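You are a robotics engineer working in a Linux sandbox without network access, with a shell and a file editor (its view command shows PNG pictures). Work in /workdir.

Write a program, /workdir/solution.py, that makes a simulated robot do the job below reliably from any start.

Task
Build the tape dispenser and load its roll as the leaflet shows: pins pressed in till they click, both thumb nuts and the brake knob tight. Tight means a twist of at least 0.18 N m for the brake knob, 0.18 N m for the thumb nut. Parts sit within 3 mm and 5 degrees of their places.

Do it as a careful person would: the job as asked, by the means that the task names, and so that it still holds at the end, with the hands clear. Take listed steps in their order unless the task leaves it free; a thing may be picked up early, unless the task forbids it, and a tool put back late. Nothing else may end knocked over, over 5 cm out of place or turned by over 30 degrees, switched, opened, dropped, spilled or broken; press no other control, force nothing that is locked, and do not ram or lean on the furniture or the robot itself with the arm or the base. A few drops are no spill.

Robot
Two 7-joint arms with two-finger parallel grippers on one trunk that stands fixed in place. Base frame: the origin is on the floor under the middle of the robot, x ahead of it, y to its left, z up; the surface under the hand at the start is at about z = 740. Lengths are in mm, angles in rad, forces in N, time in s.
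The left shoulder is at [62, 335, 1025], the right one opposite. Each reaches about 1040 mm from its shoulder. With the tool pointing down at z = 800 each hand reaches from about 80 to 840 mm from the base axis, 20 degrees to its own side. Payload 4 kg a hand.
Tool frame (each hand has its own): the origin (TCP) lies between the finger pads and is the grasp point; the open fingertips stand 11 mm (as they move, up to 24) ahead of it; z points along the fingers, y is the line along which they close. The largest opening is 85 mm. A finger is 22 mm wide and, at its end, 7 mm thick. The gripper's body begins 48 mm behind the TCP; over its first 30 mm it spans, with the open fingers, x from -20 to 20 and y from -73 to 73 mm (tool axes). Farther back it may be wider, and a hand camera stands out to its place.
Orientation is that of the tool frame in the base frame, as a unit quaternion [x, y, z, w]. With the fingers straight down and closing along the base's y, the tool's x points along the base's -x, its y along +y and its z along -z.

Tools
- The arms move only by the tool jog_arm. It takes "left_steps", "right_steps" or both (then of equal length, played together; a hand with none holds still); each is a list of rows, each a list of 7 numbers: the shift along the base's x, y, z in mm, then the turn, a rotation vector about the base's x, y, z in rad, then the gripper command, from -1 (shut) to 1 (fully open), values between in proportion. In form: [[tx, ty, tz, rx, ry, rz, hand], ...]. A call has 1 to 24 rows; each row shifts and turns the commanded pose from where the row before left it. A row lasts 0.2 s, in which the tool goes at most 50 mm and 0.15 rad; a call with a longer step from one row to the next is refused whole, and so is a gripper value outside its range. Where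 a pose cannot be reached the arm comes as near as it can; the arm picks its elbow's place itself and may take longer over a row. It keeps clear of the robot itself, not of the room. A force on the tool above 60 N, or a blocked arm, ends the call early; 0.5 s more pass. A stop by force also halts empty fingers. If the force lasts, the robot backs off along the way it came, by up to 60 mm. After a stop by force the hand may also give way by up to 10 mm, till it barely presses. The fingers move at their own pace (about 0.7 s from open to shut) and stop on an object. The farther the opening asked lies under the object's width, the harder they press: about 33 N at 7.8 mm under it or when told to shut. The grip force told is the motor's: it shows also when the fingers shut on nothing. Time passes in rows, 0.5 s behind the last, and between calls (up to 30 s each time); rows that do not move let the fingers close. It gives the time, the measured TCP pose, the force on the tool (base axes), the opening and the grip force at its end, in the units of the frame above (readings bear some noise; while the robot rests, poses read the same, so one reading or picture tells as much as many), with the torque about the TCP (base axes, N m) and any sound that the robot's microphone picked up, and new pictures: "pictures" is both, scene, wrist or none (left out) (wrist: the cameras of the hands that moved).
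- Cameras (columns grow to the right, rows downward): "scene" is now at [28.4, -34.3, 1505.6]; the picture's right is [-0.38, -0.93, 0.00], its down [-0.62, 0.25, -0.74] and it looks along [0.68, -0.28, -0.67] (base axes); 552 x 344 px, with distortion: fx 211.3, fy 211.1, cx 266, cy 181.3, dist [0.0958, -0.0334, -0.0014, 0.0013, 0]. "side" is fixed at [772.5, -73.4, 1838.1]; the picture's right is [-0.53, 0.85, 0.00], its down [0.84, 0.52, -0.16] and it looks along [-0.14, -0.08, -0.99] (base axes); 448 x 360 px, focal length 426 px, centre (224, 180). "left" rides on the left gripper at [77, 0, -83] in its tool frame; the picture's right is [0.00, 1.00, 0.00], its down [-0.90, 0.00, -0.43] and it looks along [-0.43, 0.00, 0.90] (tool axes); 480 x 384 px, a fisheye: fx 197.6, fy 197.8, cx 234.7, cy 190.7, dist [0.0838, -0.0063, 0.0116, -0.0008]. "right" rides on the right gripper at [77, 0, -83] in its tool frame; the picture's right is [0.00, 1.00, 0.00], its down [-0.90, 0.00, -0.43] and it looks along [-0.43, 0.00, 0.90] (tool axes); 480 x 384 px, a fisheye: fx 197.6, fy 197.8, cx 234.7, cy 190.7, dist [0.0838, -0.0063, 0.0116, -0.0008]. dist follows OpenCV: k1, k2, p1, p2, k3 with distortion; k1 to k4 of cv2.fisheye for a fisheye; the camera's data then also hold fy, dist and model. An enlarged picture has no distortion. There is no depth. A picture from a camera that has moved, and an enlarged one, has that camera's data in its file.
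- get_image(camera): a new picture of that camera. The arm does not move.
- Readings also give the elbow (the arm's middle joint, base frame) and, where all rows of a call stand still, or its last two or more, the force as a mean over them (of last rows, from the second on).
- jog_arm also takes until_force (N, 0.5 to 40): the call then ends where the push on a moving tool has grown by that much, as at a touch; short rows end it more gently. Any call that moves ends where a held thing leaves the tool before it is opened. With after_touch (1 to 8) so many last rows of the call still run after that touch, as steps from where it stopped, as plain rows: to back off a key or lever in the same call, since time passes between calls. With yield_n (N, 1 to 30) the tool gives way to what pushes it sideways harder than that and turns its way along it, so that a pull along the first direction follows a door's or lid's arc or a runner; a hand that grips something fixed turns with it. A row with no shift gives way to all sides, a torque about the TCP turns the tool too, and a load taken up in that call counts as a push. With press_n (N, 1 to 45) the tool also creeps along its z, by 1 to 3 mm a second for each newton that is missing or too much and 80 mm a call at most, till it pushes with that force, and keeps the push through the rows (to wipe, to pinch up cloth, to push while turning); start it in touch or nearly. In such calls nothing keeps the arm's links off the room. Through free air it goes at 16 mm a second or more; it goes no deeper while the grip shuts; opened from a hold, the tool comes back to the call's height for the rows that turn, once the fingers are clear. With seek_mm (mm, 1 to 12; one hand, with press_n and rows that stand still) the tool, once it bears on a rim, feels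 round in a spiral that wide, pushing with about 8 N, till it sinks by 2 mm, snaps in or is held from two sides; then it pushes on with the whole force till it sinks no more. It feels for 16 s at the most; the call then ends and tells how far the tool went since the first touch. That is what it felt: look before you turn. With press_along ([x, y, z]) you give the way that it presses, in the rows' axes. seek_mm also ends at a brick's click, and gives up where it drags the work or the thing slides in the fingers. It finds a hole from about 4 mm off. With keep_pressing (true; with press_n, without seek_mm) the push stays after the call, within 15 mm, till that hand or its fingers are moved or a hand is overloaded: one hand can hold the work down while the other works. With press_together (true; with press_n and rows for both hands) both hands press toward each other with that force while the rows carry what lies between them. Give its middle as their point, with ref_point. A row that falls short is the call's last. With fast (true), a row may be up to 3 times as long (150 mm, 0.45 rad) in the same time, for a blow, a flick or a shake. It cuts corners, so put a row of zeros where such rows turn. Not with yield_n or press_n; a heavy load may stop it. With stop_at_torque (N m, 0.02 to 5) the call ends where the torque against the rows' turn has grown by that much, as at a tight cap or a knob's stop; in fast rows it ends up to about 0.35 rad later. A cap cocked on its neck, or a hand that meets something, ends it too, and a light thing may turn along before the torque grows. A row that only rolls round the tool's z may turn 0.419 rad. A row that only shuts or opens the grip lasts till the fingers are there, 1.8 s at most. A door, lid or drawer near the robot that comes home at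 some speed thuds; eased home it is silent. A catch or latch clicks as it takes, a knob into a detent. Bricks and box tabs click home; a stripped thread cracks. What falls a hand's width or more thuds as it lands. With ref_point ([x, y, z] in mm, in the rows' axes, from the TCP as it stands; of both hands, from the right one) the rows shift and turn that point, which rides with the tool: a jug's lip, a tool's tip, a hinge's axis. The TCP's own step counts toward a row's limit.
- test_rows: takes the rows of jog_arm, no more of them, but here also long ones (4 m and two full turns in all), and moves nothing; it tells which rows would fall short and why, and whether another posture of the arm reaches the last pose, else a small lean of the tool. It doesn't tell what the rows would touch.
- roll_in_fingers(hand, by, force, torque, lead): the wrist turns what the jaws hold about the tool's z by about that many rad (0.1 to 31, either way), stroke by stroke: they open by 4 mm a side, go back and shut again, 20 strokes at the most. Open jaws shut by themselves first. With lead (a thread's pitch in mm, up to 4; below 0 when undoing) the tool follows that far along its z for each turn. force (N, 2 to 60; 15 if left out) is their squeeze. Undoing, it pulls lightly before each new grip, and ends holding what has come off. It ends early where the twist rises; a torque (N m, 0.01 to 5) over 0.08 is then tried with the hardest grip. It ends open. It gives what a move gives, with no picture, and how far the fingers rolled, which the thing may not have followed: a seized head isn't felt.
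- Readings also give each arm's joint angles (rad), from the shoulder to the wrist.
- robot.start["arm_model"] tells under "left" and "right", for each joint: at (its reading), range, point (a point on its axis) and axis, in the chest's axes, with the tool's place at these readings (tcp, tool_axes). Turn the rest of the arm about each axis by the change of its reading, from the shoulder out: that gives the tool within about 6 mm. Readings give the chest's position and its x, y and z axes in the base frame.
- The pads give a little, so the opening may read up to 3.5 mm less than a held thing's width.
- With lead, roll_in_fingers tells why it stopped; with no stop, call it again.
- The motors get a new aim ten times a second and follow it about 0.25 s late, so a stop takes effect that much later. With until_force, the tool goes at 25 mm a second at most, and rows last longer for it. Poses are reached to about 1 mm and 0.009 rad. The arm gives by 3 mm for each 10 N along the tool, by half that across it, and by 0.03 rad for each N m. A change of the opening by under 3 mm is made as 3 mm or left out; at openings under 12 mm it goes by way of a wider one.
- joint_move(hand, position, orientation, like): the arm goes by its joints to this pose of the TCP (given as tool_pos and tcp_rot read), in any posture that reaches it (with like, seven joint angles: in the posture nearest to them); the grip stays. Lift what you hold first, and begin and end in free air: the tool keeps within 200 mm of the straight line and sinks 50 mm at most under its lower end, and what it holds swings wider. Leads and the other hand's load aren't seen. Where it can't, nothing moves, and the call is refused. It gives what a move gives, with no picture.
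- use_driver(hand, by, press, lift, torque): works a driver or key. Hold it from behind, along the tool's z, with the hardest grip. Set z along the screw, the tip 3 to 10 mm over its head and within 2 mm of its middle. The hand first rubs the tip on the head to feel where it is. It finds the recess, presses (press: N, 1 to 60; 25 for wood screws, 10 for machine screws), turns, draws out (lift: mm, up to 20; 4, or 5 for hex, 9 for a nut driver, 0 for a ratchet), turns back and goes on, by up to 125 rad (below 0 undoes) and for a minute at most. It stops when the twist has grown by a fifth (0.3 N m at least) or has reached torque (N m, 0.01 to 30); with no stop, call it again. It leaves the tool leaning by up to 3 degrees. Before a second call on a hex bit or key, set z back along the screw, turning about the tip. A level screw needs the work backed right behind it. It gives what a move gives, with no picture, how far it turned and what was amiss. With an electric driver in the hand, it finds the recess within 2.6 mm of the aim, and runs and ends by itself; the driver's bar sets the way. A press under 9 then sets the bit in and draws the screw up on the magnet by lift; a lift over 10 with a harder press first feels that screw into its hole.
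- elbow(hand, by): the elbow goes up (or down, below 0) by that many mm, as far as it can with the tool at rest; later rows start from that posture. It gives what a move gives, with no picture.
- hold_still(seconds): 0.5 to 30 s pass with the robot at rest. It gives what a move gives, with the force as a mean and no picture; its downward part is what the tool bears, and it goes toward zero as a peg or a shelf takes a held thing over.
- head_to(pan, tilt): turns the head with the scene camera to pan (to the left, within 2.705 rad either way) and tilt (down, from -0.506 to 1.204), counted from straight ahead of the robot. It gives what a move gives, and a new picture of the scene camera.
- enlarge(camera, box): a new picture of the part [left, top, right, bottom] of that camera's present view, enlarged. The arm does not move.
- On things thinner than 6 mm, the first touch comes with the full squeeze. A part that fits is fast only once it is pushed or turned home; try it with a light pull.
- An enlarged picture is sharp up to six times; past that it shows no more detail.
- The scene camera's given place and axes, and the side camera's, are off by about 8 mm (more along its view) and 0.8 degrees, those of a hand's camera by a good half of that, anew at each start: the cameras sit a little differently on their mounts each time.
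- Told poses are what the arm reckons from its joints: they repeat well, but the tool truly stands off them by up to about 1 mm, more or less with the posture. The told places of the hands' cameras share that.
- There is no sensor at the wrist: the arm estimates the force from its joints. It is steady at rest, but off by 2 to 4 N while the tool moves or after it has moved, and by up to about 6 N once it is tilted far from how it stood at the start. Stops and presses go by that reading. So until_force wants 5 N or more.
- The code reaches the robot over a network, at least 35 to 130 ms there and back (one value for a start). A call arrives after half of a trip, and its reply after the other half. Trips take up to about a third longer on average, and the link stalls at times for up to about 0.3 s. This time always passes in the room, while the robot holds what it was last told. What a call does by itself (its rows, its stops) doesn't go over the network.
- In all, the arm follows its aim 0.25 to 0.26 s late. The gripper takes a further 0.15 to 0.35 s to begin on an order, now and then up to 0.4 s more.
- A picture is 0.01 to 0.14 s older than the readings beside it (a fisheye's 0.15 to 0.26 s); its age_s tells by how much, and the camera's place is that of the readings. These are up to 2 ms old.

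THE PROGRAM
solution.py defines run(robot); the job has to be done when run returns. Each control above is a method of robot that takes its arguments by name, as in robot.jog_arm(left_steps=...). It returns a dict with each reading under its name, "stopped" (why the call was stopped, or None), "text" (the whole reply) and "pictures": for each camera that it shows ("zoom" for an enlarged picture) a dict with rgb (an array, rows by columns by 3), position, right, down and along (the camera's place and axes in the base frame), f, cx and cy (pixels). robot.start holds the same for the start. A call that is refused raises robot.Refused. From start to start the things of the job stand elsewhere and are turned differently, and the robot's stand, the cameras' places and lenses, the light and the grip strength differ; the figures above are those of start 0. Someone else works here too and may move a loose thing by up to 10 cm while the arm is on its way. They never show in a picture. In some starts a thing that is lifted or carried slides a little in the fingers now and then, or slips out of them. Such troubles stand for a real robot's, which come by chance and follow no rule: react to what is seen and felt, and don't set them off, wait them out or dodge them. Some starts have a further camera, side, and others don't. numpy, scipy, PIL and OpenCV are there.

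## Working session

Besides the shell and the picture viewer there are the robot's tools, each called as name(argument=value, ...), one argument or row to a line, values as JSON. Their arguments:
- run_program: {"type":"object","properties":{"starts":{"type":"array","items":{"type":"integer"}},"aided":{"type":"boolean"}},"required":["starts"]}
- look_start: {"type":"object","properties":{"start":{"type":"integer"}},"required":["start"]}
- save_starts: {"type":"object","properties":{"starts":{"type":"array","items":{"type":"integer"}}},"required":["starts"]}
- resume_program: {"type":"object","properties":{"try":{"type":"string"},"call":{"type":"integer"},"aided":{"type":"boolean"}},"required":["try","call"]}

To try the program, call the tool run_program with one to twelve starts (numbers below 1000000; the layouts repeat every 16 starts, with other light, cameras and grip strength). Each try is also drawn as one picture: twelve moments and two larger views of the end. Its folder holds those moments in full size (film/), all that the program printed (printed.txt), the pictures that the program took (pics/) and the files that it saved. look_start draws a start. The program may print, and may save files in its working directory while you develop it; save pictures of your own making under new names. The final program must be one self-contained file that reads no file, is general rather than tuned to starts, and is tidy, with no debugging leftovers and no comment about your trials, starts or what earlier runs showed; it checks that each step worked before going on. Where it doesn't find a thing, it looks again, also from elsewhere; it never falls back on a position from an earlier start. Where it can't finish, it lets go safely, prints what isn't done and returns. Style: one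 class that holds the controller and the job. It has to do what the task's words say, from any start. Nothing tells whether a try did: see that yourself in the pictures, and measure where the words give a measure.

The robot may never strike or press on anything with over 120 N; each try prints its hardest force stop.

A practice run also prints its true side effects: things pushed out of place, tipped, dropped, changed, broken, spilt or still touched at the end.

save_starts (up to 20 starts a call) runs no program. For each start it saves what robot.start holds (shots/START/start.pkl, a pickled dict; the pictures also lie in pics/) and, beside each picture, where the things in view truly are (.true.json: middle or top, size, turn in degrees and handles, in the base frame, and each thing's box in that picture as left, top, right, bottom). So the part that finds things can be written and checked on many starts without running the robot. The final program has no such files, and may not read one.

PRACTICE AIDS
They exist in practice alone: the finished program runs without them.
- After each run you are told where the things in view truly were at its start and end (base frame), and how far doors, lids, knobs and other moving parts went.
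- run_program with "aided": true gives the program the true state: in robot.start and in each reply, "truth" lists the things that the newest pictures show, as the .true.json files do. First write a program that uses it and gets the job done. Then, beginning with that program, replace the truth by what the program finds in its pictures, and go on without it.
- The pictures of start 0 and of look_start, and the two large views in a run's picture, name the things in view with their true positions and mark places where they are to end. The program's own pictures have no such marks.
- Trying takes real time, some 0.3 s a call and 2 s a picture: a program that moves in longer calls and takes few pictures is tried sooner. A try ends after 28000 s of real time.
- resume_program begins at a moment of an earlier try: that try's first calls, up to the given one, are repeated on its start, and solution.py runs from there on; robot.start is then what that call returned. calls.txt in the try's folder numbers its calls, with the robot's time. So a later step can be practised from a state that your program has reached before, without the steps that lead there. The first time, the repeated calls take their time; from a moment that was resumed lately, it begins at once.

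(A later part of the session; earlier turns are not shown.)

```bash
cd /workdir && cat src/e_find.py
```

```text
# ----------------------------------------------------------------------------
# Finding things in pictures
# ----------------------------------------------------------------------------


def read_board(view, kit, bodies, usual=None):
    """Notes the board's colour in a view, and how many pixels a mm of it takes."""
    pixels = np.stack(np.meshgrid(*(np.arange(4, n, 12) for n in view.size)), axis=-1).reshape(-1, 2)
    floor, rgb, eye = on_level(view, pixels, kit[2, 3]), view.rgb[pixels[:, 1], pixels[:, 0]], view.T[:3, 3]
    plain = (np.ptp(np.log(rgb + 8), axis=-1) < 0.75) & (distance(BOARD, apply(inv(kit), floor)) < 1)
    plain[plain] = ~hidden([view.fingers, *bodies], floor[plain] + UP, eye)
    view.board = np.median(rgb[plain], axis=0) if plain.sum() > 60 or usual is None else usual
    view.scale = view.f / min(np.median(norm(floor - eye)), 600)


def plate_guesses(view, level):
    """Poses of the orange patches in a view that have the side plate's size."""
    mask = cv2.morphologyEx((likeness(view, "orange") > 0.5).astype(np.uint8), cv2.MORPH_OPEN, np.ones((5, 5)))
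    rated = []
    for contour in cv2.findContours(mask, cv2.RETR_EXTERNAL, cv2.CHAIN_APPROX_NONE)[0]:
        flat = on_level(view, contour[:, 0], level + 6)[:, :2].astype(np.float32)
        middle, (a, b), turn = cv2.minAreaRect(flat)
        misfit = abs(min(a, b) - 116) + abs(max(a, b) - 220)
        if misfit < 70:
            yaw = wrap(2 * deg(turn + 90 * (a > b))) / 2
            rated.append((misfit, pose((*middle, level), UP * yaw)))
    return [T for _, T in sorted(rated, key=lambda r: r[0])]


def fit(views, solids, T, others, slack, spans, pivot=None, step=2.0):
    """Moves solids until their edges lie on those in the views. `slack` is how far
    they may be from T, along and about the axes of `pivot`; `spans` are the
    ever shorter distances (mm) over which edges are looked for."""
    pivot = pose(body(solids, T).mid) if pivot is None else pivot
    rest = inv(pivot) @ T
    x, slack = np.zeros(6), np.array(slack)

    def placed(x):
        return pivot @ pose(x[:3], x[3:]) @ rest

    def residuals(x):
        now = placed(x)
        return np.concatenate([misses(e, now) for e in edges])

    for span in spans:
        edges = [seen_edges(v, solids, placed(x), [v.fingers, *others], step) for v in views]
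        edges = [match_edges(e, max(span * e.scale, 1.5)) for e in edges if len(e.own)]
        if edges:
            weights = np.concatenate([e.strength * np.where(e.rim, 0.3, 0.15) for e in edges])
            x = robust_solve(residuals, weights, lambda x: x / slack, x, max(0.5, 0.3 * span * edges[0].scale))
    return placed(x)


def calibrate(views, plate):
    """The camera's true place on the hand and the side plate's pose, from views of
    the plate: first by its orange outline alone, then by all its edges."""
    slack = np.concatenate([[6, 6, 6, 0.012, 0.012, 0.012], [20, 20, 3, 1e-4, 1e-4, 0.1],
                            np.tile([0.3, 0.3, 0.3, 0.001, 0.001, 0.001], len(views))])
    x = np.zeros(len(slack))

    def placed(x):
        for view, sway in zip(views, x[12:].reshape(-1, 6)):
            view.T = nudged(view.tool, sway) @ nudged(CAMERA_MOUNT, x[:6])
        return nudged(plate, x[6:12])

    def residuals(x):
        T = placed(x)
        return np.concatenate([misses(e, T) for e in edges])

    for span, rough in ((25, True), (12, True), (5, True), (3, True), (3, False), (2, False), (1.5, False),
                        (1, False), (0.5, False)):
        T = placed(x)
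        solids = SIDE_PLATE[:1] if rough else SIDE_PLATE
        edges = [seen_edges(v, solids, T, [body(NEST, T), v.fingers], 2.0) for v in views]
        edges = [match_edges(e, max(span * e.scale, 1.5), np.dstack([likeness(e.view, "orange")] * 2) if rough else None)
                 for e in edges if len(e.own)]
        weights = np.concatenate([e.strength * (e.outer if rough else 1) for e in edges])
        x = robust_solve(residuals, 0.3 * weights, lambda x: x / slack, x, max(0.5, span))
    return nudged(CAMERA_MOUNT, x[:6]), placed(x)


def edge_hits(views, solids, T, others, within_mm=0.5, step=2.0):
    """A thing's edges in each view, with how well each point of them shows just where it should."""
    edges = [seen_edges(view, solids, T, [view.fingers, *others], step) for view in views]
    edges = [e for e in edges if len(e.own)]
    for e in edges:
        tolerance = max(within_mm * e.scale, 1.0)
        match_edges(e, 2 * tolerance)
        e.hits = e.strength * np.exp(-0.5 * (e.shift / tolerance) ** 2)
    return edges


def edge_share(views, solids, T, others, within_mm=0.5):
    """The share of a thing's edges that show just where they should."""
    edges = edge_hits(views, solids, T, others, within_mm)
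    return np.concatenate([e.hits for e in edges]).mean() if edges else 0.0


def best_fit(views, kind, guesses, doubts, others, slack, pivot):
    """The best fit from some guesses at a part's pose, and its edge share. A guess has to be
    better by its doubt than the first, which is the expected one."""
    others = [b for b in others if clearance([b], guesses[0][None, :3, 3], 300.0)[0] < kind.reach + 60]
    rough = [edge_share(views, kind.solids, T, others, 1.2) - 0.5 * doubt for T, doubt in zip(guesses, doubts)]
    fits = []
    for i in {0, *np.argsort(rough)[-5:]}:
        T = fit(views, kind.solids, guesses[i], others, slack, (2.5, 1.5, 1, 0.5), pivot)
        fits.append((T, edge_share(views, kind.solids, T, others), doubts[i]))
    return max(fits, key=lambda f: f[1] - f[2])[:2]


def fit_between_pads(view, kind, T, pads, others):
    """A held part can only have slid along the pads, most likely lengthwise, and swung between them."""
    slides = np.array(list(itertools.product((0, -3, 3), (0, -8, -6, -4, -2, 2, 4, 6, 8, 10, 12, 14), (0, -0.12, 0.12))))
    guesses = [pads @ pose((x, 0, z), (0, swing, 0)) @ inv(pads) @ T for x, z, swing in slides]
    doubts = np.abs(slides) @ (0.025, 0.003, 0.3) + 0.05 * slides.any(axis=1)
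    return best_fit([view], kind, guesses, doubts, others, (0.4, 0.3, 0.8, 0.006, 0.015, 0.006), pads)


def fit_on_post(views, kind, T, others):
    """A part on its post can only sit too high."""
    guesses = [shifted(T, UP * z) for z in (0, 3, 6, 9)]
    return best_fit(views, kind, guesses, (0, 0.06, 0.07, 0.08), others, (0.4, 0.4, 1.5, 0.005, 0.005, 0.01),
                    pose(apply(T, kind.mid)))


def unfamiliar(view, bodies):
    """1 in a view, but 0 along the edges of known bodies."""
    mask = np.zeros(view.rgb.shape[:2], np.uint8)
    for b in (view.fingers, *bodies):
        key = (id(b.solids), b.T.tobytes())
        if key not in view.maps:
            view.maps[key] = seen_edges(view, b.solids, b.T, [], 2.0).pixels if b.solids is not TABLE else np.zeros((0, 2))
        col, row = np.round(view.maps[key]).astype(int).T
        mask[row, col] = 1
    return 1 - grown(mask, max(1.7 * view.scale, 2)).astype(np.float32)


def covered(view, bodies, flat_too=True):
    """1 where bodies lie in a view; without `flat_too`, broad plates count as ground."""
    mask = np.zeros(view.rgb.shape[:2], np.uint8)
    for b in bodies:
        for s in b.solids:
            if s.kind != "hole" and (flat_too or s.half[2] > 3 or s.half[0] < 50):
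                pixels = project(view, apply(b.T, np.vstack([c[0] for c in creases(s, 4)])))
                cv2.fillConvexPoly(mask, cv2.convexHull(np.clip(pixels, -5000, 5000).astype(np.int32)), 1)
    return grown(mask, 2)


def rating(views, kind, T, others):
    """How well the views bear out a part at a pose (about 0.8 if it is there): its edges
    show, but not as those of other things, and its colour lies inside its outline but not outside."""
    hits, new, steps = [], [], []
    for e in edge_hits(views, kind.solids, T, others):
        sides = e.pixels + np.array([-1, 1])[:, None, None] * max(1.2 * e.scale, 2.2) * e.normal
        inside, outside = sample(likeness(e.view, kind.colour), sides)
        new.append(sample(unfamiliar(e.view, others), e.pixels[None])[0])
        hits.append(e.hits * new[-1])
        steps.append(np.column_stack([(inside - outside) * new[-1], 0.35 + 0.65 * new[-1]])[e.outer])
    if not hits:
        return 0.0
    step, weight = np.vstack(steps).sum(axis=0)
    return 0.65 * np.concatenate(hits).sum() / (0.35 + 0.65 * np.concatenate(new)).sum() + 0.35 * step / (weight + 1)


def on_floor(points, bodies, board):
    """Points dropped onto the table, the board or a plate, whichever is under them."""
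    feet = points * (1, 1, 0) + UP * (board + FLOORS[0])
    for level in FLOORS[1:]:
        feet[clearance(bodies, points * (1, 1, 0) + UP * (board + level - 1), 1.0) < 0, 2] = board + level
    return feet


def spots(views, kind, bodies, kit, area):
    """Places in an area of the kit's frame where a part's colour gathers, best first."""
    (x0, x1), (y0, y1) = np.clip(area[0], -250, 230), np.clip(area[1], -540, 540)
    xy = np.stack(np.meshgrid(np.arange(x0, x1, 2.0), np.arange(y0, y1, 2.0), [0.0]), axis=-1)[:, :, 0]
    feet = on_floor(apply(kit, xy), bodies, kit[2, 3])
    small = [b for b in bodies if b.reach < 300]
    maps = [likeness(v, kind.colour) * unfamiliar(v, bodies) * (1 - covered(v, small, kind.colour == "orange"))
            for v in views]
    free = [1 - grown(covered(v, [v.fingers]), 0.03 * v.f).astype(np.float32) for v in views]
    size = np.clip(1.2 * np.abs(kind.skin[:, :2]).max(), 0.4 * kind.reach, kind.reach) / 2
    beyond, best = circle(0.7 * kind.reach + 3, 0, (0, 0), 1e3)[0][:, :2], 0
    for level in (4, 12, 24, kind.height):
        total, count = 0, 0
        for view, image, shown in zip(views, maps, free):
            pixels = project(view, feet + UP * level)
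            seen = within(view, pixels) * sample(shown, pixels)
            here = cv2.GaussianBlur(sample(image, pixels) * seen, (0, 0), 0.6 * size)
            around = [ndimage.shift(here, d, order=0, mode="nearest") for d in beyond]
            blob = here - np.max([a + b for a, b in zip(around[:6], around[6:])], axis=0) / 2
            total, count = total + seen * np.sqrt(np.maximum(blob, 0)), count + seen
        best = np.maximum(best, total / (count + 0.5))
    peaks = (best >= ndimage.maximum_filter(best, int(2 * size) + 5)) & (best > 0.15)
    return feet[peaks][np.argsort(-best[peaks])]


def attitudes(kind):
    """The ways in which a part may stand, lean or lie."""
    if kind.round:
        tilts, step = ([0, 13, 27, 42, 58, 74, 90], 0.26) if kind.stands else ([35, 46, 57, 67, 75, 83, 90], 0.11)
        tilts += [] if kind.flips else [180 - tilt for tilt in tilts[:-1]]
        return [pose(turn=UP * a) @ pose(turn=(0, tilt, 0)) for tilt in deg(tilts)
                for a in np.arange(0, 2 * np.pi - 0.1, step / max(np.sin(tilt), 0.01))]
    faces = [(0, 0, 0), (0, np.pi / 2, 0), (np.pi / 2, 0, 0)] if kind.flips else [(0, 0, 0), (np.pi, 0, 0)]
    faces = faces if kind.stands else faces[1:]
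    leans = [(0, 0, 0), (0.24, 0, 0), (-0.24, 0, 0), (0, 0.24, 0), (0, -0.24, 0)]
    return [pose(turn=UP * a) @ pose(turn=lean) @ pose(turn=face) for face in faces for lean in leans
            for a in np.arange(0, np.pi * (1 if kind.flips else 2), np.pi / 18)]


def evidence(view, colour, bodies, centre, cell, half):
    """Around a point, in cells of `cell` mm and for 16 directions: how strong an edge
    lies across that direction, and how much of the colour ends there."""
    zoom = cell * view.f / norm(centre - view.T[:3, 3])
    corner = project(view, centre) - half * zoom
    grid = corner + zoom * np.stack(np.meshgrid(*[np.arange(2 * half + 1)] * 2), axis=-1)
    soft, like = (sample(cv2.GaussianBlur(a, (0, 0), 0.5 * zoom), grid) for a in (view.soft, likeness(view, colour)))
    gy, gx = np.gradient(soft, axis=(0, 1))
    edges, ends = [], []
    for a in np.arange(16) * np.pi / 8:
        c, s = np.cos(a), np.sin(a)
        across = np.maximum(norm(c * gx + s * gy) - 0.7 * norm(c * gy - s * gx), 0)
        edges.append(cv2.GaussianBlur(across / (across + 0.06), (0, 0), 0.6))
        inside, outside = (ndimage.shift(like, (k * s, k * c), order=1) for k in (1.8, -1.8))
        ends.append(inside - outside)
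    weight = within(view, grid) * (0.25 + 0.75 * sample(unfamiliar(view, bodies), grid))
    return Bag(view=view, corner=corner, zoom=zoom, maps=np.array([edges, ends]) * weight)


def scan(views, kind, foot, bodies, radius):
    """Tries a part in every attitude near a point on the board; the poses, best first."""
    cell = np.clip(kind.reach / 16, 1.0, 2.2)
    sway = int((radius + 16) / cell)
    half = sway + int((1.35 * kind.reach + 20) / cell)
    fields = [evidence(view, kind.colour, bodies, foot + UP * 15, cell, half) for view in views]
    shifts = lattice((-radius, radius), (-radius, radius), (0, 0), cell)
    shifts = np.vstack([shifts + UP * z for z in range(-12, 13, 4)])
    rated, screens = [], [b for b in bodies if b.reach < 300]
    extent = int((radius + kind.reach) / 2) + 2
    cells = 2.0 * (np.moveaxis(np.indices((2 * extent + 1, 2 * extent + 1, extent + 8)), 0, -1) - (extent, extent, 7))
    depth = np.maximum(-clearance(bodies, foot + cells, 0.0) - 1.5, 0)
    probes = kind.bulk[::max(len(kind.bulk) // 40, 1)]
    for A in attitudes(kind):
        lowest = apply(A, kind.skin - kind.mid)[:, 2].min()
        T = shifted(A @ pose(-kind.mid), foot - UP * lowest)
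        index = np.round((shifts[:, None] + apply(T, probes) - foot - cells[0, 0, 0]) / 2).astype(int)
        sunk = depth[tuple(np.clip(index, 0, np.array(depth.shape) - 1).T)].max(axis=0)
        mid, total = apply(T, kind.mid), -0.08 * len(views) * sunk
        for f in fields:
            e = seen_edges(f.view, kind.solids, T, screens, 3 * cell)
            if not e.outer.any():
                continue
            col, row = np.clip(np.round((e.pixels - f.corner) / f.zoom) - sway, 0, 2 * (half - sway)).astype(int).T
            way = np.round(np.arctan2(e.normal[:, 1], e.normal[:, 0]) * 8 / np.pi).astype(int) % 16
            windows = np.lib.stride_tricks.sliding_window_view(f.maps, (2 * sway + 1,) * 2, axis=(2, 3))
            score = 1.5 * windows[0, way, row, col].mean(axis=0) + windows[1, way, row, col][e.outer].mean(axis=0)
            moved = (project(f.view, mid + shifts) - project(f.view, mid)) / f.zoom + sway
            total += sample(score.astype(np.float32), moved[None])[0]
        rated.append((total.max(), shifted(T, shifts[total.argmax()])))
    return [T for _, T in sorted(rated, key=lambda r: -r[0])]


def turn_between(kind, A, B):
    """The angle between two poses of a part, its symmetry aside."""
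    if kind.round:
        a = angle(A[:3, 2], B[:3, 2])
        return min(a, np.pi - a) if kind.flips else a
    return min(norm(offset(A, B @ twin)[3:]) for twin in kind.twins)


def levelled(kind, T, bodies, board):
    """The nearest pose in which a part stands or lies level on what is under it."""
    up = T[2, :3] * (np.abs(T[2, :3]) == np.abs(T[2, :3]).max())
    if kind.round and not up[2]:
        up = T[2, :3] * (1, 1, 0)
    up, mid = T[:3, :3] @ up, apply(T, kind.mid)
    T = pose(mid, unit(np.cross(up, UP)) * angle(up, UP)) @ shifted(T, -mid)
    return shifted(T, UP * (on_floor(mid[None], bodies, board)[0, 2] - apply(T, kind.skin)[:, 2].min()))


def search(views, kind, foot, bodies, board, expected=None):
    """The best pose of a part near a point on the floor, and its rating. Close views come
    with an expected pose; a doubtful fit in them is shaken, as glints and shadows may mislead it."""
    views = [v for v in views if within(v, project(v, foot + UP * 10), -10)]
    if not views:
        return None, 0.0
    bodies = [b for b in bodies if clearance([b], foot[None], 200.0)[0] < kind.reach + 90]

    def refined(T, flat):
        slack = (5, 5, 0.5, 0.001, 0.001, 0.15) if flat else (5, 5, 4 if len(views) > 1 else 1.5, 0.15, 0.15, 0.15)
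        T = levelled(kind, T, bodies, board) if flat else T
        T = fit(views, kind.solids, T, bodies, slack, (4, 2.5, 1.5, 1, 0.6))
        gap = clearance(bodies, apply(T, kind.bulk)).min()
        return T, rating(views, kind, T, bodies) + 0.04 * flat - 0.03 * max(gap - 2, 0) - 0.06 * max(-gap - 1.5, 0)

    poses = scan(views, kind, foot, bodies, 18.0 if expected is None else 12.0)
    again = np.append(apply(poses[0], kind.mid)[:2], foot[2])
    if norm(again - foot) > 9:
        poses = scan(views, kind, again, bodies, 10.0)
    level = [T for T in poses if np.abs(T[2, :3]).max() > 0.999 or kind.round and abs(T[2, 2]) < 0.01]
    rated = [] if expected is None else [refined(expected, False), refined(expected, True)]
    for candidates, count, flat in ((poses, 5, False), (level, 3, True)):
        tried = []
        for T in candidates:
            if len(tried) < count and all(turn_between(kind, T, t) > min(0.42, 12 / kind.reach) for t in tried):
                tried.append(T)
                rated.append(refined(T, flat))
    best = max(rated, key=lambda r: r[1])
    for shake in np.random.default_rng(0).normal(size=(60, 6)) * (2, 2, 3, 0.1, 0.1, 0.08):
        if expected is not None and 0.35 < best[1] < 0.66:
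            T = nudged(best[0] @ pose(kind.mid), shake) @ pose(-kind.mid)
            best = max(best, refined(T, False), key=lambda r: r[1])
    return best
```

```bash
cd /workdir && cat src/e_plan.py src/f_ctl.py
```

```text
# ----------------------------------------------------------------------------
# Choosing a grasp that serves both for taking a part and for putting it down
# ----------------------------------------------------------------------------


def loose_gap(width):
    """The least opening at which the jaws are free of a part."""
    return float(np.clip(width + 8, 14, OPEN))


def standoff(kind, T, tool):
    """How far the tool has to go back for its fingertips to be well clear of a part."""
    own = apply(inv(tool) @ T, kind.skin)
    return fingertip(20) - own[np.abs(own[:, 0]) < 15, 2].min(initial=fingertip(20)) + 18


def grazing_depths(tool, width, skin):
    """How far a tool can go along its z till its fingertips graze the floor on which a thin part rests."""
    pads = apply(tool, pad_points(width))
    ups = [up for up in np.vstack([np.eye(3), -np.eye(3)]) if tool[:3, 2] @ up < -0.5 and np.ptp(skin @ up) < 9]
    return [((skin @ up).min() + 0.5 - (pads @ up).min()) / (tool[:3, 2] @ up) for up in ups]


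def grasps(kind):
    """Tool poses in a part's frame, with the jaws' width, the lean from the part's
    axis, whether the tool is on that axis, and a cost for how poor the hold is."""
    if not hasattr(kind, "grasps"):
        rows = []
        for turn, aside, width, low, high, half in kind.holds:
            frame, tip = pose(turn=UP * turn) @ pose((0, aside, 0)), fingertip(width)
            patch = apply(frame, lattice((-half, half), (0, 0), (low, high), 1.0))
            wanted = min(0.8 * (high - low), 17)
            hull = hull_points(loose_gap(width))
            for side, lean, across in itertools.product(
                    (0, np.pi)[:2 if len(kind.twins) == 1 else 1], deg(np.arange(-172.5, 181, 7.5)), (0, -4, 4, -8, 8)):
                base = frame @ pose(UP * (low + high) / 2) @ pointing_down(side, lean) @ pose((across, 0, -tip))
                for depth in (*np.arange(-6, 17, 1.5 if high - low < 16 else 3), *grazing_depths(base, width, kind.skin)):
                    tool = base @ pose(UP * depth)
                    x, _, z = apply(inv(tool), patch).T
                    held = (np.abs(x) <= 10) & (z <= tip - 0.5) & (z >= tip - 30)
                    length = np.ptp(patch[held, 2]) if held.any() else 0
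                    if (length >= wanted * (0.55 if kind.stands else 0.25)
                            and distance(kind.solids, apply(tool, hull)).min() > 3):
                        cost = (3 * max(1 - length / wanted, 0) + 0.05 * abs(x[held].mean()) + 0.03 * abs(across)
                                + 0.02 * abs(tip - z[held].mean() - 9) + (width > 60))
                        rows.append((tool, width, lean, across == 0 and abs(lean) < 0.01, cost))
        tools, widths, leans, coaxial, costs = map(np.array, zip(*rows))
        kind.grasps = Bag(tools=tools, widths=widths, leans=leans, coaxial=coaxial, costs=costs)
    return kind.grasps


def strain(arm, tools, rise):
    """A cost for how awkward tool poses are for an arm, also `rise` mm higher; inf if out of reach."""
    joints, room = posture(arm, tools)
    room = np.minimum(room, posture(arm, pose(UP * rise) @ tools)[1])
    lean, roll = angle(tools[..., :3, 2], -UP), np.abs(np.arcsin(np.clip(tools[..., 2, 1], -1, 1)))
    cost = 4 * np.maximum(0.2 - room, 0) + 0.8 * lean ** 2 + 2 * roll + 0.1 * joints[..., 6] ** 2
    return np.where((room > 0) & (lean < deg(68)), cost, np.inf)


def crowding(tools, width, world, thin):
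    """A cost for how near the hand comes to other things, shut on a part and loose; inf if too near."""
    gaps = (width, loose_gap(width))
    pads = spread(tools, np.vstack([pad_points(g) for g in gaps]))
    hull = spread(tools, hull_points(gaps[1]))
    room = np.minimum(clearance(world, pads, 8.0).min(axis=1), clearance(world, hull, 11.0).min(axis=1) - 3)
    ground = clearance([b for b in world if b.reach < 300], pads, 8.0).min(axis=1)
    cost = 0.03 * (8 - room) + 0.6 * np.maximum(2 - room, 0) + 0.02 * (8 - ground) ** 2
    return np.where(room > (0.2 if thin else 0.9), cost + 2 * np.maximum(0.9 - room, 0), np.inf)


def cheapest(tools, costs, kind, width, world):
    """The index and cost of the best of some tool poses, crowding included."""
    best = (None, np.inf)
    order = np.argsort(costs)
    for chunk in np.split(order, range(8, len(order), 16)):
        chunk = chunk[costs[chunk] < best[1]]
        if len(chunk):
            total = costs[chunk] + crowding(tools[chunk], width, world, np.ptp(kind.skin, axis=0).min() < 9)
            best = min(best, (chunk[total.argmin()], total.min()), key=lambda b: b[1])
    return best


def squared_up(kind, T):
    """A round part's pose, spun so that its y axis is level."""
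    up = T[2, :3] if abs(T[2, 2]) < 0.995 else T[0, :3]
    return T @ pose(turn=UP * np.arctan2(up[1], up[0])) if kind.round else T


def best_move(arm, kind, T, targets, target_costs, grasp_costs, rise, world):
    """The cheapest way to take a part at T and bring it to one of the target poses."""
    g = grasps(kind)
    usable = np.flatnonzero(np.isfinite(grasp_costs))
    sources = squared_up(kind, T) @ kind.twins
    picks = sources @ g.tools[usable, None]
    pick_costs = strain(arm, picks, 60)
    reached = np.isfinite(pick_costs.min(axis=1))
    usable, picks, pick_costs = usable[reached], picks[reached], pick_costs[reached]
    places = targets @ g.tools[usable, None]
    place_costs = strain(arm, places, rise) + target_costs
    own = (g.costs + grasp_costs)[usable]
    bounds = own + pick_costs.min(axis=1) + place_costs.min(axis=1)
    best = Bag(cost=np.inf)
    for i in np.argsort(bounds):
        if bounds[i] >= best.cost - 0.15:
            break
        width = g.widths[usable[i]]
        a, taking = cheapest(picks[i], pick_costs[i], kind, width, world)
        if own[i] + taking + place_costs[i].min() < best.cost:
            b, putting = cheapest(places[i], place_costs[i], kind, width, world)
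            if own[i] + taking + putting < best.cost:
                best = Bag(cost=own[i] + taking + putting, width=width, source=sources[a],
                           grasp=g.tools[usable[i]], target=targets[b], choice=b)
    return best
# ----------------------------------------------------------------------------
# The controller and the job
# ----------------------------------------------------------------------------

HOVER = 14.0
TWIST = 0.33
STILL = np.zeros(6)


def twist_reached(reply):
    """The twist (N m) at which a call of roll_in_fingers ended, or 0."""
    if "rose to the torque" in reply["text"]:
        return TWIST
    told = re.search(r"at about ([0-9.]+) N m", reply["text"])
    return float(told[1]) if told else 0.0


class Setback(Exception):
    """A step did not work out; it may be tried again."""


class DispenserBuilder:
    """Builds the tape dispenser with two arms and their hand cameras."""

    def __init__(self, robot):
        self.robot = robot
        self.state = dict(robot.start)
        chest = np.array(robot.start["chest position"])
        self.arm = {h: arm_lengths(robot.start["arm_model"][h], chest) for h in HANDS}
        self.lens = {h: robot.start["pictures"][h] for h in HANDS}
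        self.mount = {h: CAMERA_MOUNT for h in HANDS}
        self.opening = {h: OPEN for h in HANDS}
        self.active = None
        self.kit = pose((600, 0, TABLE_Z + BOARD_THICKNESS))
        self.plate = None
        self.reckoning = {}
        self.board_colour = {}
        self.parts = [Bag(kind=k, goal=pose(goal), store=store and pose(store), T=None, seat=None, done=False,
                          last_seen=None, mistaken=[]) for k, goal, store in STEPS]
        self.held = None
        self.clicked = False

    # ---- moving ------------------------------------------------------------

    def call(self, control, **arguments):
        try:
            reply = getattr(self.robot, control)(**arguments)
        except self.robot.Refused as why:
            raise Setback(f"{control} was refused ({why})") from why
        self.state.update(reply)
        self.clicked |= bool(re.search("heard:.*(snap|click)", reply["text"]))
        return reply

    def tool(self, hand):
        turn = Rotation.from_quat(self.state[f"{hand}_tcp_rot"]).as_rotvec()
        return pose(self.state[f"{hand}_tool_pos"], turn)

    def gap(self, hand):
        return self.state[f"{hand}_finger_gap"]

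    def jog(self, hand, steps, **options):
        """Plays steps (shift and turn) with the present grip; returns the last reply."""
        grip = float(np.clip(2 * self.opening[hand] / OPEN - 1, -1, 1))
        rows = [[*map(float, step), grip] for step in steps]
        for first in range(0, len(rows), 24):
            reply = self.call("jog_arm", pictures="none", **{f"{hand}_steps": rows[first:first + 24]}, **options)
            if reply["stopped"] or "out of reach" in reply["text"]:
                break
        return reply

    def set_opening(self, hand, opening):
        self.opening[hand] = opening
        self.jog(hand, [STILL])

    def follow(self, hand, corners, shift=45.0, turn=0.14, **options):
        """Goes in straight lines through poses, and rests briefly at each."""
        last, steps = self.tool(hand), []
        for corner in corners:
            for T in between(self.arm[hand], last, corner, shift, turn):
                steps.append(offset(last, T))
                last = T
            steps.append(STILL)
        return self.jog(hand, steps, **options)

    def is_at(self, hand, T, tolerance=4.0):
        miss = offset(self.tool(hand), T)
        return norm(miss[:3]) < tolerance and norm(miss[3:]) < 0.04

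    def swing_to(self, hand, T):
        """Goes by the joints, into the elbow-up posture."""
        self.call("joint_move", hand=hand, position=T[:3, 3].tolist(),
                  orientation=Rotation.from_matrix(T[:3, :3]).as_quat().tolist(),
                  like=posture(self.arm[hand], T)[0].tolist())

    def rest_pose(self, hand):
        side = self.arm[hand].side
        return pose((380, 470 * side, TABLE_Z + 290)) @ pointing_down(0.4 * side)

    def use(self, hand):
        """Only one arm is over the table at a time, and places are by its own reckoning."""
        other = self.active
        if other not in (None, hand):
            self.travel(other, self.rest_pose(other))
            self.reckoning[other] = self.kit, self.plate
            self.kit, self.plate = self.reckoning.get(hand, self.reckoning[other])
        self.active = hand

    def world(self, without=None):
        """What the hand has to keep off, and what may hide a part."""
        fixed = [body(s, self.kit) for s in (TABLE, BOARD, NEST, *HOLDERS)]
        fixed.append(body(LEAFLET, self.kit @ LEAFLET_POSE))
        if self.plate is not None and without is not SIDE_PLATE:
            fixed.append(body(SIDE_PLATE, self.plate))
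        held = self.held.part if self.held else None
        return fixed + [body(p.kind.solids, p.T if p.seat is None else self.plate @ p.seat) for p in self.parts
                        if p.T is not None and p is not without and p is not held]

    def room(self, hand, poses, world):
        """The least distance of the hand, and what it holds, from the world at each pose."""
        points = [pad_points(self.gap(hand)), hull_points(self.gap(hand))]
        if self.held and hand == self.held.hand:
            points.append(apply(self.held.T, self.held.part.kind.skin))
        return clearance(world, spread(np.array(poses), np.vstack(points))).min(axis=1)

    def route(self, hand, goal):
        """The lowest way to a pose that keeps clear of everything. A long one also
        keeps over the height of the loose parts, since one may have been moved."""
        arm, start, world = self.arm[hand], self.tool(hand), self.world()
        needed = min(20.0, self.room(hand, [start, goal], world).min() - 1.5)
        strewn = world + [body(TABLE, shifted(self.kit, UP * 52))] * int(norm(offset(start, goal)[:2]) > 70)
        for level in (None, 110, 140, 170, 200, 240):
            corners = [goal]
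            if level:
                corners = [pulled_in(arm, shifted(T, UP * max(self.kit[2, 3] + level - T[2, 3], 0)))
                           for T in (start, goal)] + corners
            legs = [between(arm, a, b, 10, 0.1) for a, b in zip([start] + corners, corners)]
            crossing = self.room(hand, legs[len(legs) // 2], strewn).min()
            if crossing >= (20.0 if level else needed) and self.room(hand, sum(legs, []), world).min() >= needed:
                break
        return [b for a, b in zip([start] + corners, corners) if norm(offset(a, b)) > 0.02] or [goal]

    def travel(self, hand, goal):
        """Goes to a pose in free air. If the joints run out on the way, the arm
        changes its posture high over the table and comes down from there."""
        pace = dict(shift=30.0, turn=0.12) if self.held else {}
        for attempt in range(3):
            self.follow(hand, self.route(hand, goal), **pace)
            self.check_hold()
            if self.is_at(hand, goal):
                return
            if attempt or self.state["stopped"] or "out of reach" in self.state["text"]:
                high = [pulled_in(self.arm[hand], shifted(T, UP * max(self.kit[2, 3] + 230 - T[2, 3], 0)))
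                        for T in (self.tool(hand), goal)]
                self.follow(hand, high[:1], **pace)
                try:
                    self.swing_to(hand, high[1])
                except Setback:
                    self.swing_to(hand, self.rest_pose(hand))
        raise Setback("the arm did not get to a pose")

    # ---- looking -----------------------------------------------------------

    def picture(self, hand, points, margin=0.0):
        """An enlarged picture that takes in the given points, and `margin` mm around them."""
        lens, tool = self.lens[hand], self.tool(hand)
        p = apply(inv(tool @ self.mount[hand]), points)
        flat = np.clip(p[:, :2] / np.maximum(p[:, 2:], 1), -1.6, 1.6)
        mid = (flat.max(axis=0) + flat.min(axis=0)) / 2
        half = max(np.ptp(flat, axis=0).max() / 2 + margin / max(p[:, 2].mean(), 50), 0.19)
        corners = mid + half * np.array([[-1, -1], [1, -1], [-1, 1], [1, 1]])
        K = np.array([[lens["f"], 0, lens["cx"]], [0, lens["fy"], lens["cy"]], [0, 0, 1]])
        u, v = cv2.fisheye.distortPoints(corners[None], K, np.array(lens["dist"], float))[0].T
        height, width = lens["rgb"].shape[:2]
        left, top = np.clip([max(u[0], u[2]), max(v[0], v[1])], 0, (width - 40, height - 40))
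        right, bottom = np.clip([min(u[1], u[3]), min(v[2], v[3])], (left + 40, top + 40), (width, height))
        reply = self.robot.enlarge(camera=hand, box=[int(round(b)) for b in (left, top, right, bottom)])
        view = make_view(reply["pictures"]["zoom"], tool, self.mount[hand])
        view.hand, view.fingers = hand, body(finger_solids(self.gap(hand) - 1.8 * bool(self.held)) + PALM, tool)
        read_board(view, self.kit, self.world(), self.board_colour.get(hand))
        self.board_colour[hand] = view.board
        self.keep(view)  #dev
        return view

    def camera_pose(self, target, heading, lean, aside, distance):
        """The tool pose that sees a target from a distance, `aside` rad off the
        tool's z toward the fingers."""
        T = pointing_down(heading, lean)
        ray = T[:3, :3] @ (-np.sin(aside), 0, np.cos(aside))
        return shifted(T, target - distance * ray - T[:3, :3] @ CAMERA_MOUNT[:3, 3])

    def view_from(self, hand, T, points, margin=0.0):
        self.use(hand)
        if not self.is_at(hand, T, 0.1):
            self.travel(hand, pulled_in(self.arm[hand], T))
        self.jog(hand, [STILL])
        return self.picture(hand, points, margin)

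    def stations(self, hand, target, distance, part=None):
        """Two tool poses that see a target from well different sides, with nothing in the way."""
        arm, world = self.arm[hand], self.world(part)
        bearing = np.arctan2(*(target - arm.shoulder)[1::-1])
        tools = np.array([self.camera_pose(target, bearing + heading, lean, aside, distance * farther)
                          for heading in np.arange(-1.5, 1.6, 0.5) for lean in (0, 0.3, 0.6, 0.9)
                          for aside in (0.0, 0.2, 0.4) for farther in (1, 1.35)])
        eyes = (tools @ CAMERA_MOUNT)[:, :3, 3]
        ring = circle(12, 0, (0, 0), 20)[0] + target
        blocked = np.array([hidden([b for b in world if b.reach < 300], ring, eye).mean() for eye in eyes])
        slant = angle(eyes - target, UP)
        costs = (0.5 * strain(arm, tools, 0) + 3 * blocked + norm(eyes - target) / distance
                 + 4 * (slant - 0.5) ** 2 + 0.5 * np.maximum(30 - self.room(hand, tools, self.world()), 0))
        pairs = costs[:, None] + costs + 6 * np.maximum(0.8 - angle(eyes[:, None] - target, eyes - target), 0)
        pair = tools[list(np.unravel_index(pairs.argmin(), pairs.shape))]
        return sorted(pair, key=lambda T: norm(offset(self.tool(hand), T) * (1, 1, 1, 200, 200, 200)))

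    def tile_views(self, hand, ahead=-90):
        """Wide pictures of this hand's half of the board, each from two places."""
        side, views = self.arm[hand].side, []
        stations = [self.kit @ pose((ahead, side * y, 300)) @ pointing_down(0, 0.12) for y in (120, 380)]
        for station in sorted(stations, key=lambda T: norm(T[:3, 3] - self.tool(hand)[:3, 3])):
            inner, outer = (apply(self.kit, lattice((-230, 220), (side * y - 170, side * y + 170), (0, 0), 450))
                            for y in (100, 380))
            views += [self.view_from(hand, station, inner), self.picture(hand, outer)]
        return views

    def plate_views(self, hand, turn):
        """The side plate from several heights and sides."""
        target, arm = apply(self.plate, (0, 0, 20)), self.arm[hand]
        bearing = np.arctan2(*(target - arm.shoulder)[1::-1]) + turn
        corners = apply(self.plate, lattice((-70, 70), (-122, 122), (0, 0), 300))
        return [self.view_from(hand, self.camera_pose(target, bearing + heading, lean, aside, far), corners)
                for heading, lean, aside, far in ((-1.5, 0, 0.3, 250), (-1.0, 0.45, 0, 270), (0, 0.1, 0.1, 360),
                                                  (0, 0.55, -0.05, 280), (1.5, 0, 0.3, 250))]
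```

```bash
cd /workdir && cat src/g_job.py devtail.py
```

```text
    # ---- finding -----------------------------------------------------------

    def find_plate(self):
        for hand, y in (("right", -60), ("left", 120), ("right", -260), ("left", 320)):
            view = self.view_from(hand, pose((500, y, TABLE_Z + 310)) @ pointing_down(0, 0.12),
                                  lattice((380, 820), (y - 330, y + 330), (TABLE_Z, TABLE_Z), 700))
            for guess in plate_guesses(view, self.kit[2, 3]):
                guess = fit([view], SIDE_PLATE + NEST, guess, [], (5, 5, 5, 0.01, 0.01, 0.03), (6, 4, 3))
                if guess[0, 3] < 780 and edge_share([view], SIDE_PLATE + NEST, guess, []) > 0.4:
                    self.kit = self.plate = pose((*guess[:2, 3], self.kit[2, 3]), UP * offset(np.eye(4), guess)[5])
                    return
        raise Setback("the side plate was not found")

    def learn_hand(self, hand):
        """Finds where this hand's camera sits, and where the kit is by this arm's reckoning."""
        for turn in (0, 0.2, -0.2):
            views = self.plate_views(hand, turn)
            mount, plate = calibrate(views, self.plate)
            if edge_share(views, SIDE_PLATE, plate, [body(NEST, plate)]) > 0.62:
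                self.mount[hand], self.kit, self.plate = mount, plate, plate
                tiles = self.tile_views(hand)
                self.kit = fit(tiles, BOARD + NEST + sum(HOLDERS, []), plate, [body(SIDE_PLATE, plate)],
                               (1, 1, 0.3, 1e-4, 1e-4, 0.005), (3, 2, 1), pivot=plate, step=5.0)
                return tiles
        raise Setback(f"the {hand} camera could not be lined up")

    def survey(self, views, area=((-250, 230), (-540, 540))):
        """Looks in wide views for every loose part whose place is not known."""
        for part in sorted(self.parts, key=lambda p: -np.sort(np.ptp(p.kind.skin, axis=0))[1:].prod()):
            if part.T is None:
                world, best = self.world(), 0.42
                for foot in spots(views, part.kind, world, self.kit, area)[:4]:
                    if any(norm(foot - seen) < 25 for seen in part.mistaken):
                        continue
                    good = [v for v in views if within(v, project(v, foot + UP * 20), 12)]
                    nearest = min(good or views, key=lambda v: norm(v.T[:3, 3] - foot))
                    T, score = search([v for v in good if v.hand == nearest.hand][:3], part.kind, foot, world, self.kit[2, 3])
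                    if score > best:
                        part.T, best = T, score
                    if best > 0.62:
                        break

    def look_for(self, part):
        """Looks for a part that is not where it was thought: on its post if it was lost
        near there, round the place where it was last seen, then all over."""
        goal = self.plate @ part.goal
        if part.last_seen is not None and norm((part.last_seen - goal[:3, 3])[:2]) < 50:
            gap = self.gap_under(part, goal)
            if gap is not None:
                part.T = shifted(goal, UP * gap)
                return
        if part.last_seen is not None:
            hand, middle = self.active, np.append(part.last_seen[:2], self.kit[2, 3])
            area = lattice((-160, 160), (-160, 160), (0, 0), 400) + middle
            views = [self.view_from(hand, T, area) for T in self.stations(hand, middle, 330)]
            x, y, _ = apply(inv(self.kit), middle)
            self.survey(views, ((x - 160, x + 160), (y - 160, y + 160)))
        for ahead in (-150, -30):
            for hand in sorted(HANDS, key=lambda h: h != self.active):
                if part.T is None:
                    self.survey(self.tile_views(hand, ahead))
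        if part.T is None:
            part.mistaken.clear()
            raise Setback("it was not found")

    def lose(self, part, place):
        part.T, part.seat, part.last_seen = None, None, place

    def inspect(self, part, hand):
        """Measures a loose part from close by, with the hand that is to take it."""
        self.use(hand)
        kind, world = part.kind, self.world(part)
        mid = apply(part.T, kind.mid)
        area = lattice(*[(-kind.reach - 14, kind.reach + 14)] * 2, (0, 0), 400) + mid
        views = [self.view_from(hand, T, area)
                 for T in self.stations(hand, mid, 150 + 1.3 * kind.reach, part)]
        foot = on_floor(mid[None], world, self.kit[2, 3])[0]
        if part.store is not None and norm(offset(part.T, self.kit @ part.store)[:3]) < 6:
            slack = (2, 2, 0.5, 0.002, 0.002, 0.002) if kind is WASHER else (1, 1, 0.5, 0.015, 0.015, 0.03)
            T = fit(views, kind.solids, self.kit @ part.store, world, slack, (3, 2, 1, 0.5), self.kit @ part.store)
            share = edge_share(views, kind.solids, T, world)
            self.note("stored", kind.name, offset(self.kit @ part.store, T), share)  #dev
            if share > 0.45:
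                part.T = T
                return
        T, score = search(views, kind, foot, world, self.kit[2, 3], part.T)
        self.note("inspected", kind.name, offset(part.T, T)[:3] if T is not None else None, score, np.degrees(angle(T[:3, 2], UP)) if T is not None else None)  #dev
        if score < 0.52:
            part.mistaken.append(foot)
            self.lose(part, foot)
            raise Setback("it is not where it was seen")
        part.T = T

    # ---- planning ----------------------------------------------------------

    def resting_places(self, part, hand, upright):
        """Poses in which a hand can leave a part clear on the board, with their costs."""
        kind, world = part.kind, [b for b in self.world(part) if b.reach < 300]
        radius = np.abs(kind.skin[:, :2]).max()
        places = apply(self.kit, lattice((BOARD_X[0] + radius + 12, BOARD_X[1] - 60), (-370, 370), (0, 0), 15))
        room = clearance(world, places + UP * 6, 200.0) - radius
        tools = np.array([pose(p + UP * 60) @ pointing_down() for p in places])
        reach = {h: posture(self.arm[h], tools)[1] > 0.15 for h in HANDS}
        costs = (0.0015 * norm(places - (self.plate @ part.goal)[:3, 3]) + 0.02 * np.maximum(70 - room, 0)
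                 + 0.5 * ~reach[hand] + 0.8 * ~(reach["left"] & reach["right"]))
        chosen = []
        for i in np.argsort(costs):
            if room[i] > 14 and len(chosen) < 8 and all(norm(places[i] - places[j]) > 55 for j in chosen):
                chosen.append(i)
        faces = [np.eye(4)] if upright else [
            pose(UP * np.abs(kind.skin[:, 0]).max(), (0, s * np.pi / 2, 0)) @ pose(-kind.mid) for s in (-1, 1)]
        faces = [pose(turn=UP * a) @ face for a in np.arange(12) * np.pi / 6 for face in faces]
        targets = np.array([shifted(face, places[i]) for i in chosen for face in faces]).reshape(-1, 4, 4)
        clear = clearance(world, spread(targets, kind.skin), 12.0).min(axis=1) > 9
        return targets[clear], np.repeat(costs[chosen], len(faces))[clear]

    def seats(self, part):
        """The poses, in the plate's frame, in which a part may be let go at its goal, with their costs."""
        lifts = (0, 2, 4) if part.kind is WASHER else (0,)
        seats = np.array([pose(UP * lift) @ part.goal @ twin for lift in lifts
                          for twin in part.kind.twins if twin[2, 2] > 0])
        return seats, 0.3 * (seats[:, 2, 3] - part.goal[2, 3])

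    def move_to_goal(self, part, T, hand):
        kind, g = part.kind, grasps(part.kind)
        seats, costs = self.seats(part)
        allowed = g.coaxial if kind.screws else np.abs(g.leans) < deg(31 if kind.stands else 65)
        move = best_move(self.arm[hand], kind, T, self.plate @ seats, costs, np.where(allowed, 2 * g.leans ** 2, np.inf),
                         kind.entry + HOVER - part.goal[2, 3], self.world(part))
        move.final = True
        return move

    def move_to_board(self, part, T, hand, upright):
        """A move to a resting place from which the part can be taken further."""
        targets, costs = self.resting_places(part, hand, upright)
        for _ in range(4):
            if not len(targets):
                break
            move = best_move(self.arm[hand], part.kind, T, targets, costs, 0 * grasps(part.kind).costs, 40,
                             self.world(part))
            move.final = False
            if np.isinf(move.cost) or self.plan(part, move.target, 1 if upright else 2):
                return move
            keep = norm(targets[:, :3, 3] - move.target[:3, 3]) > 30
            keep |= angle(targets[:, :3, 1], move.target[:3, 1]) > (4 if part.kind.round and upright else 1)
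            targets, costs = targets[keep], costs[keep]
        return Bag(cost=np.inf)

    def plan(self, part, T, most=3):
        """The next move of a part that lies at T, of `most` moves: to its goal if one grasp allows
        it, else to a place where it stands upright or, failing that, lies on its side."""
        ways = (lambda hand: self.move_to_goal(part, T, hand),
                lambda hand: self.move_to_board(part, T, hand, part.kind.stands),
                lambda hand: self.move_to_board(part, T, hand, False))
        for way in ways[:most]:
            moves = {hand: way(hand) for hand in HANDS}
            hand = min(HANDS, key=lambda h: moves[h].cost + 0.6 * (h != self.active))
            if np.isfinite(moves[hand].cost):
                moves[hand].hand, moves[hand].seat = hand, inv(self.plate) @ moves[hand].target
                return moves[hand]
        return None


# ---- dev ----
import resource, pickle, os, time as _time
np.set_printoptions(precision=2,suppress=True,linewidth=200)
LOG=open('notes.txt','w')
def say(*a): print(*[round(float(x),2) if isinstance(x,(float,np.floating)) else x for x in a],file=LOG,flush=True)
class Recorder:
    def __init__(s,robot,n=0):
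        s._r=robot; s.start=robot.start; s.Refused=robot.Refused; s.n=n; s.f=open('log.pkl','wb'); s._dump('start',{},robot.start)
    def _dump(s,name,k,r):
        r=dict(r)
        r.pop('pictures',None)
        pickle.dump((name,k,r),s.f); s.f.flush()
    def __getattr__(s,name):
        def f(**k):
            try: r=getattr(s._r,name)(**k)
            except s.Refused as e:
                say('  ! refused',name,e); s._dump(name,k,{'refused':str(e)}); raise
            s.n+=1; s._dump(name,k,r)
            ex=[l for l in r['text'].split('\n') if not l.startswith(('left_','right_','chest','head pan','time:')) and 'joints allow' not in l and 'of its own' not in l]
            if ex and name!='enlarge': say(f'  [{s.n}] {name} t={r.get("time")}',' | '.join(ex)[:420])
            return r
        return f
KINDS={k.name:k for k,_,_ in STEPS}
class Dev(DispenserBuilder):
    def note(s,*a): say(*a)
    def keep(s,view):
        rec=dict(n=s.robot.n,rgb=cv2.imencode('.png',view.rgb.astype(np.uint8))[1],f=view.f,cx=view.centre[0]+.5,cy=view.centre[1]+.5,tool=view.tool,hand=view.hand,
            mount=s.mount[view.hand],gap=s.gap(view.hand),board=view.board,scale=view.scale,kit=s.kit,plate=s.plate,
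            parts=[(p.kind.name,p.T if p.seat is None else s.plate@p.seat) for p in s.parts],held=s.held and ([p is s.held.part for p in s.parts].index(True),s.held.T,s.held.width))
        with open('views.pkl','ab') as f: pickle.dump(rec,f)
    def snapshot(s,part):
        i=[p is part for p in s.parts].index(True)
        say(f'== step {i} {part.kind.name} call {s.robot.n} t={s.state["time"]} cpu={_time.process_time():.0f} mem={resource.getrusage(0).ru_maxrss//1024}')
        d={k:v for k,v in vars(s).items() if k not in('robot','parts','install','prepare')}; d['state']={k:v for k,v in s.state.items() if k!='pictures'}
        d['parts']=[{**vars(p),'kind':p.kind.name} for p in s.parts]; d['n']=s.robot.n
        pickle.dump(d,open(f'snap{i}.pkl','wb'))
    def travel(s,hand,goal):
        if DROP and s.held:
            i=[p is s.held.part for p in s.parts].index(True)
            if i not in DROPPED:
                DROPPED.add(i)
                if RNG.random()<DROP.get(i,DROP['other']):
                    c=s.route(hand,goal); P=sum((between(s.arm[hand],a,b,10,.1) for a,b in zip([s.tool(hand)]+c,c)),[])
                    j=len(P)-1 if RNG.random()<.12 else RNG.integers(len(P))
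                    s.follow(hand,s.route(hand,P[j]),shift=30.,turn=.12); say('  ! FIXTURE DROP',j,len(P),apply(inv(s.kit),s.held_pose()[:3,3]))
                    s.set_opening(hand,min(s.held.width+14,85)); s.jog(hand,[STILL]*3); s.set_opening(hand,0); s.check_hold()
        super().travel(hand,goal)
DROPPED=set(); RNG=np.random.default_rng()
def run(robot):
    try:
        if RESUME:
            d=pickle.load(open(RESUME,'rb')); b=Dev.__new__(Dev); n=d.pop('n'); vars(b).update(d); b.robot=Recorder(robot,n)
            b.parts=[Bag(**{**p,'kind':KINDS[p['kind']]}) for p in d['parts']]
            b.prepare=lambda:None
        else: b=Dev(Recorder(robot))
        if UPTO is not None:
            inst=b.install
            b.install=lambda p: inst(p) if [q is p for q in b.parts].index(True)<UPTO else False
        if DROP:
            inst2=b.install; bad=[]
            def goon(p):
                i=[q is p for q in b.parts].index(True)
                if bad and (i<9 or bad[-1]>=9) or b.held: return True
                if not inst2(p): bad.append(i); say('  !!! STEP FAILED',i); print('STEP FAILED',i); p.T=None if p.seat is None else p.T; p.mistaken=[]
                return True
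            b.install=goon
        b.build()
    except Exception:
        import traceback; say(traceback.format_exc()); print(traceback.format_exc()[-700:])
```

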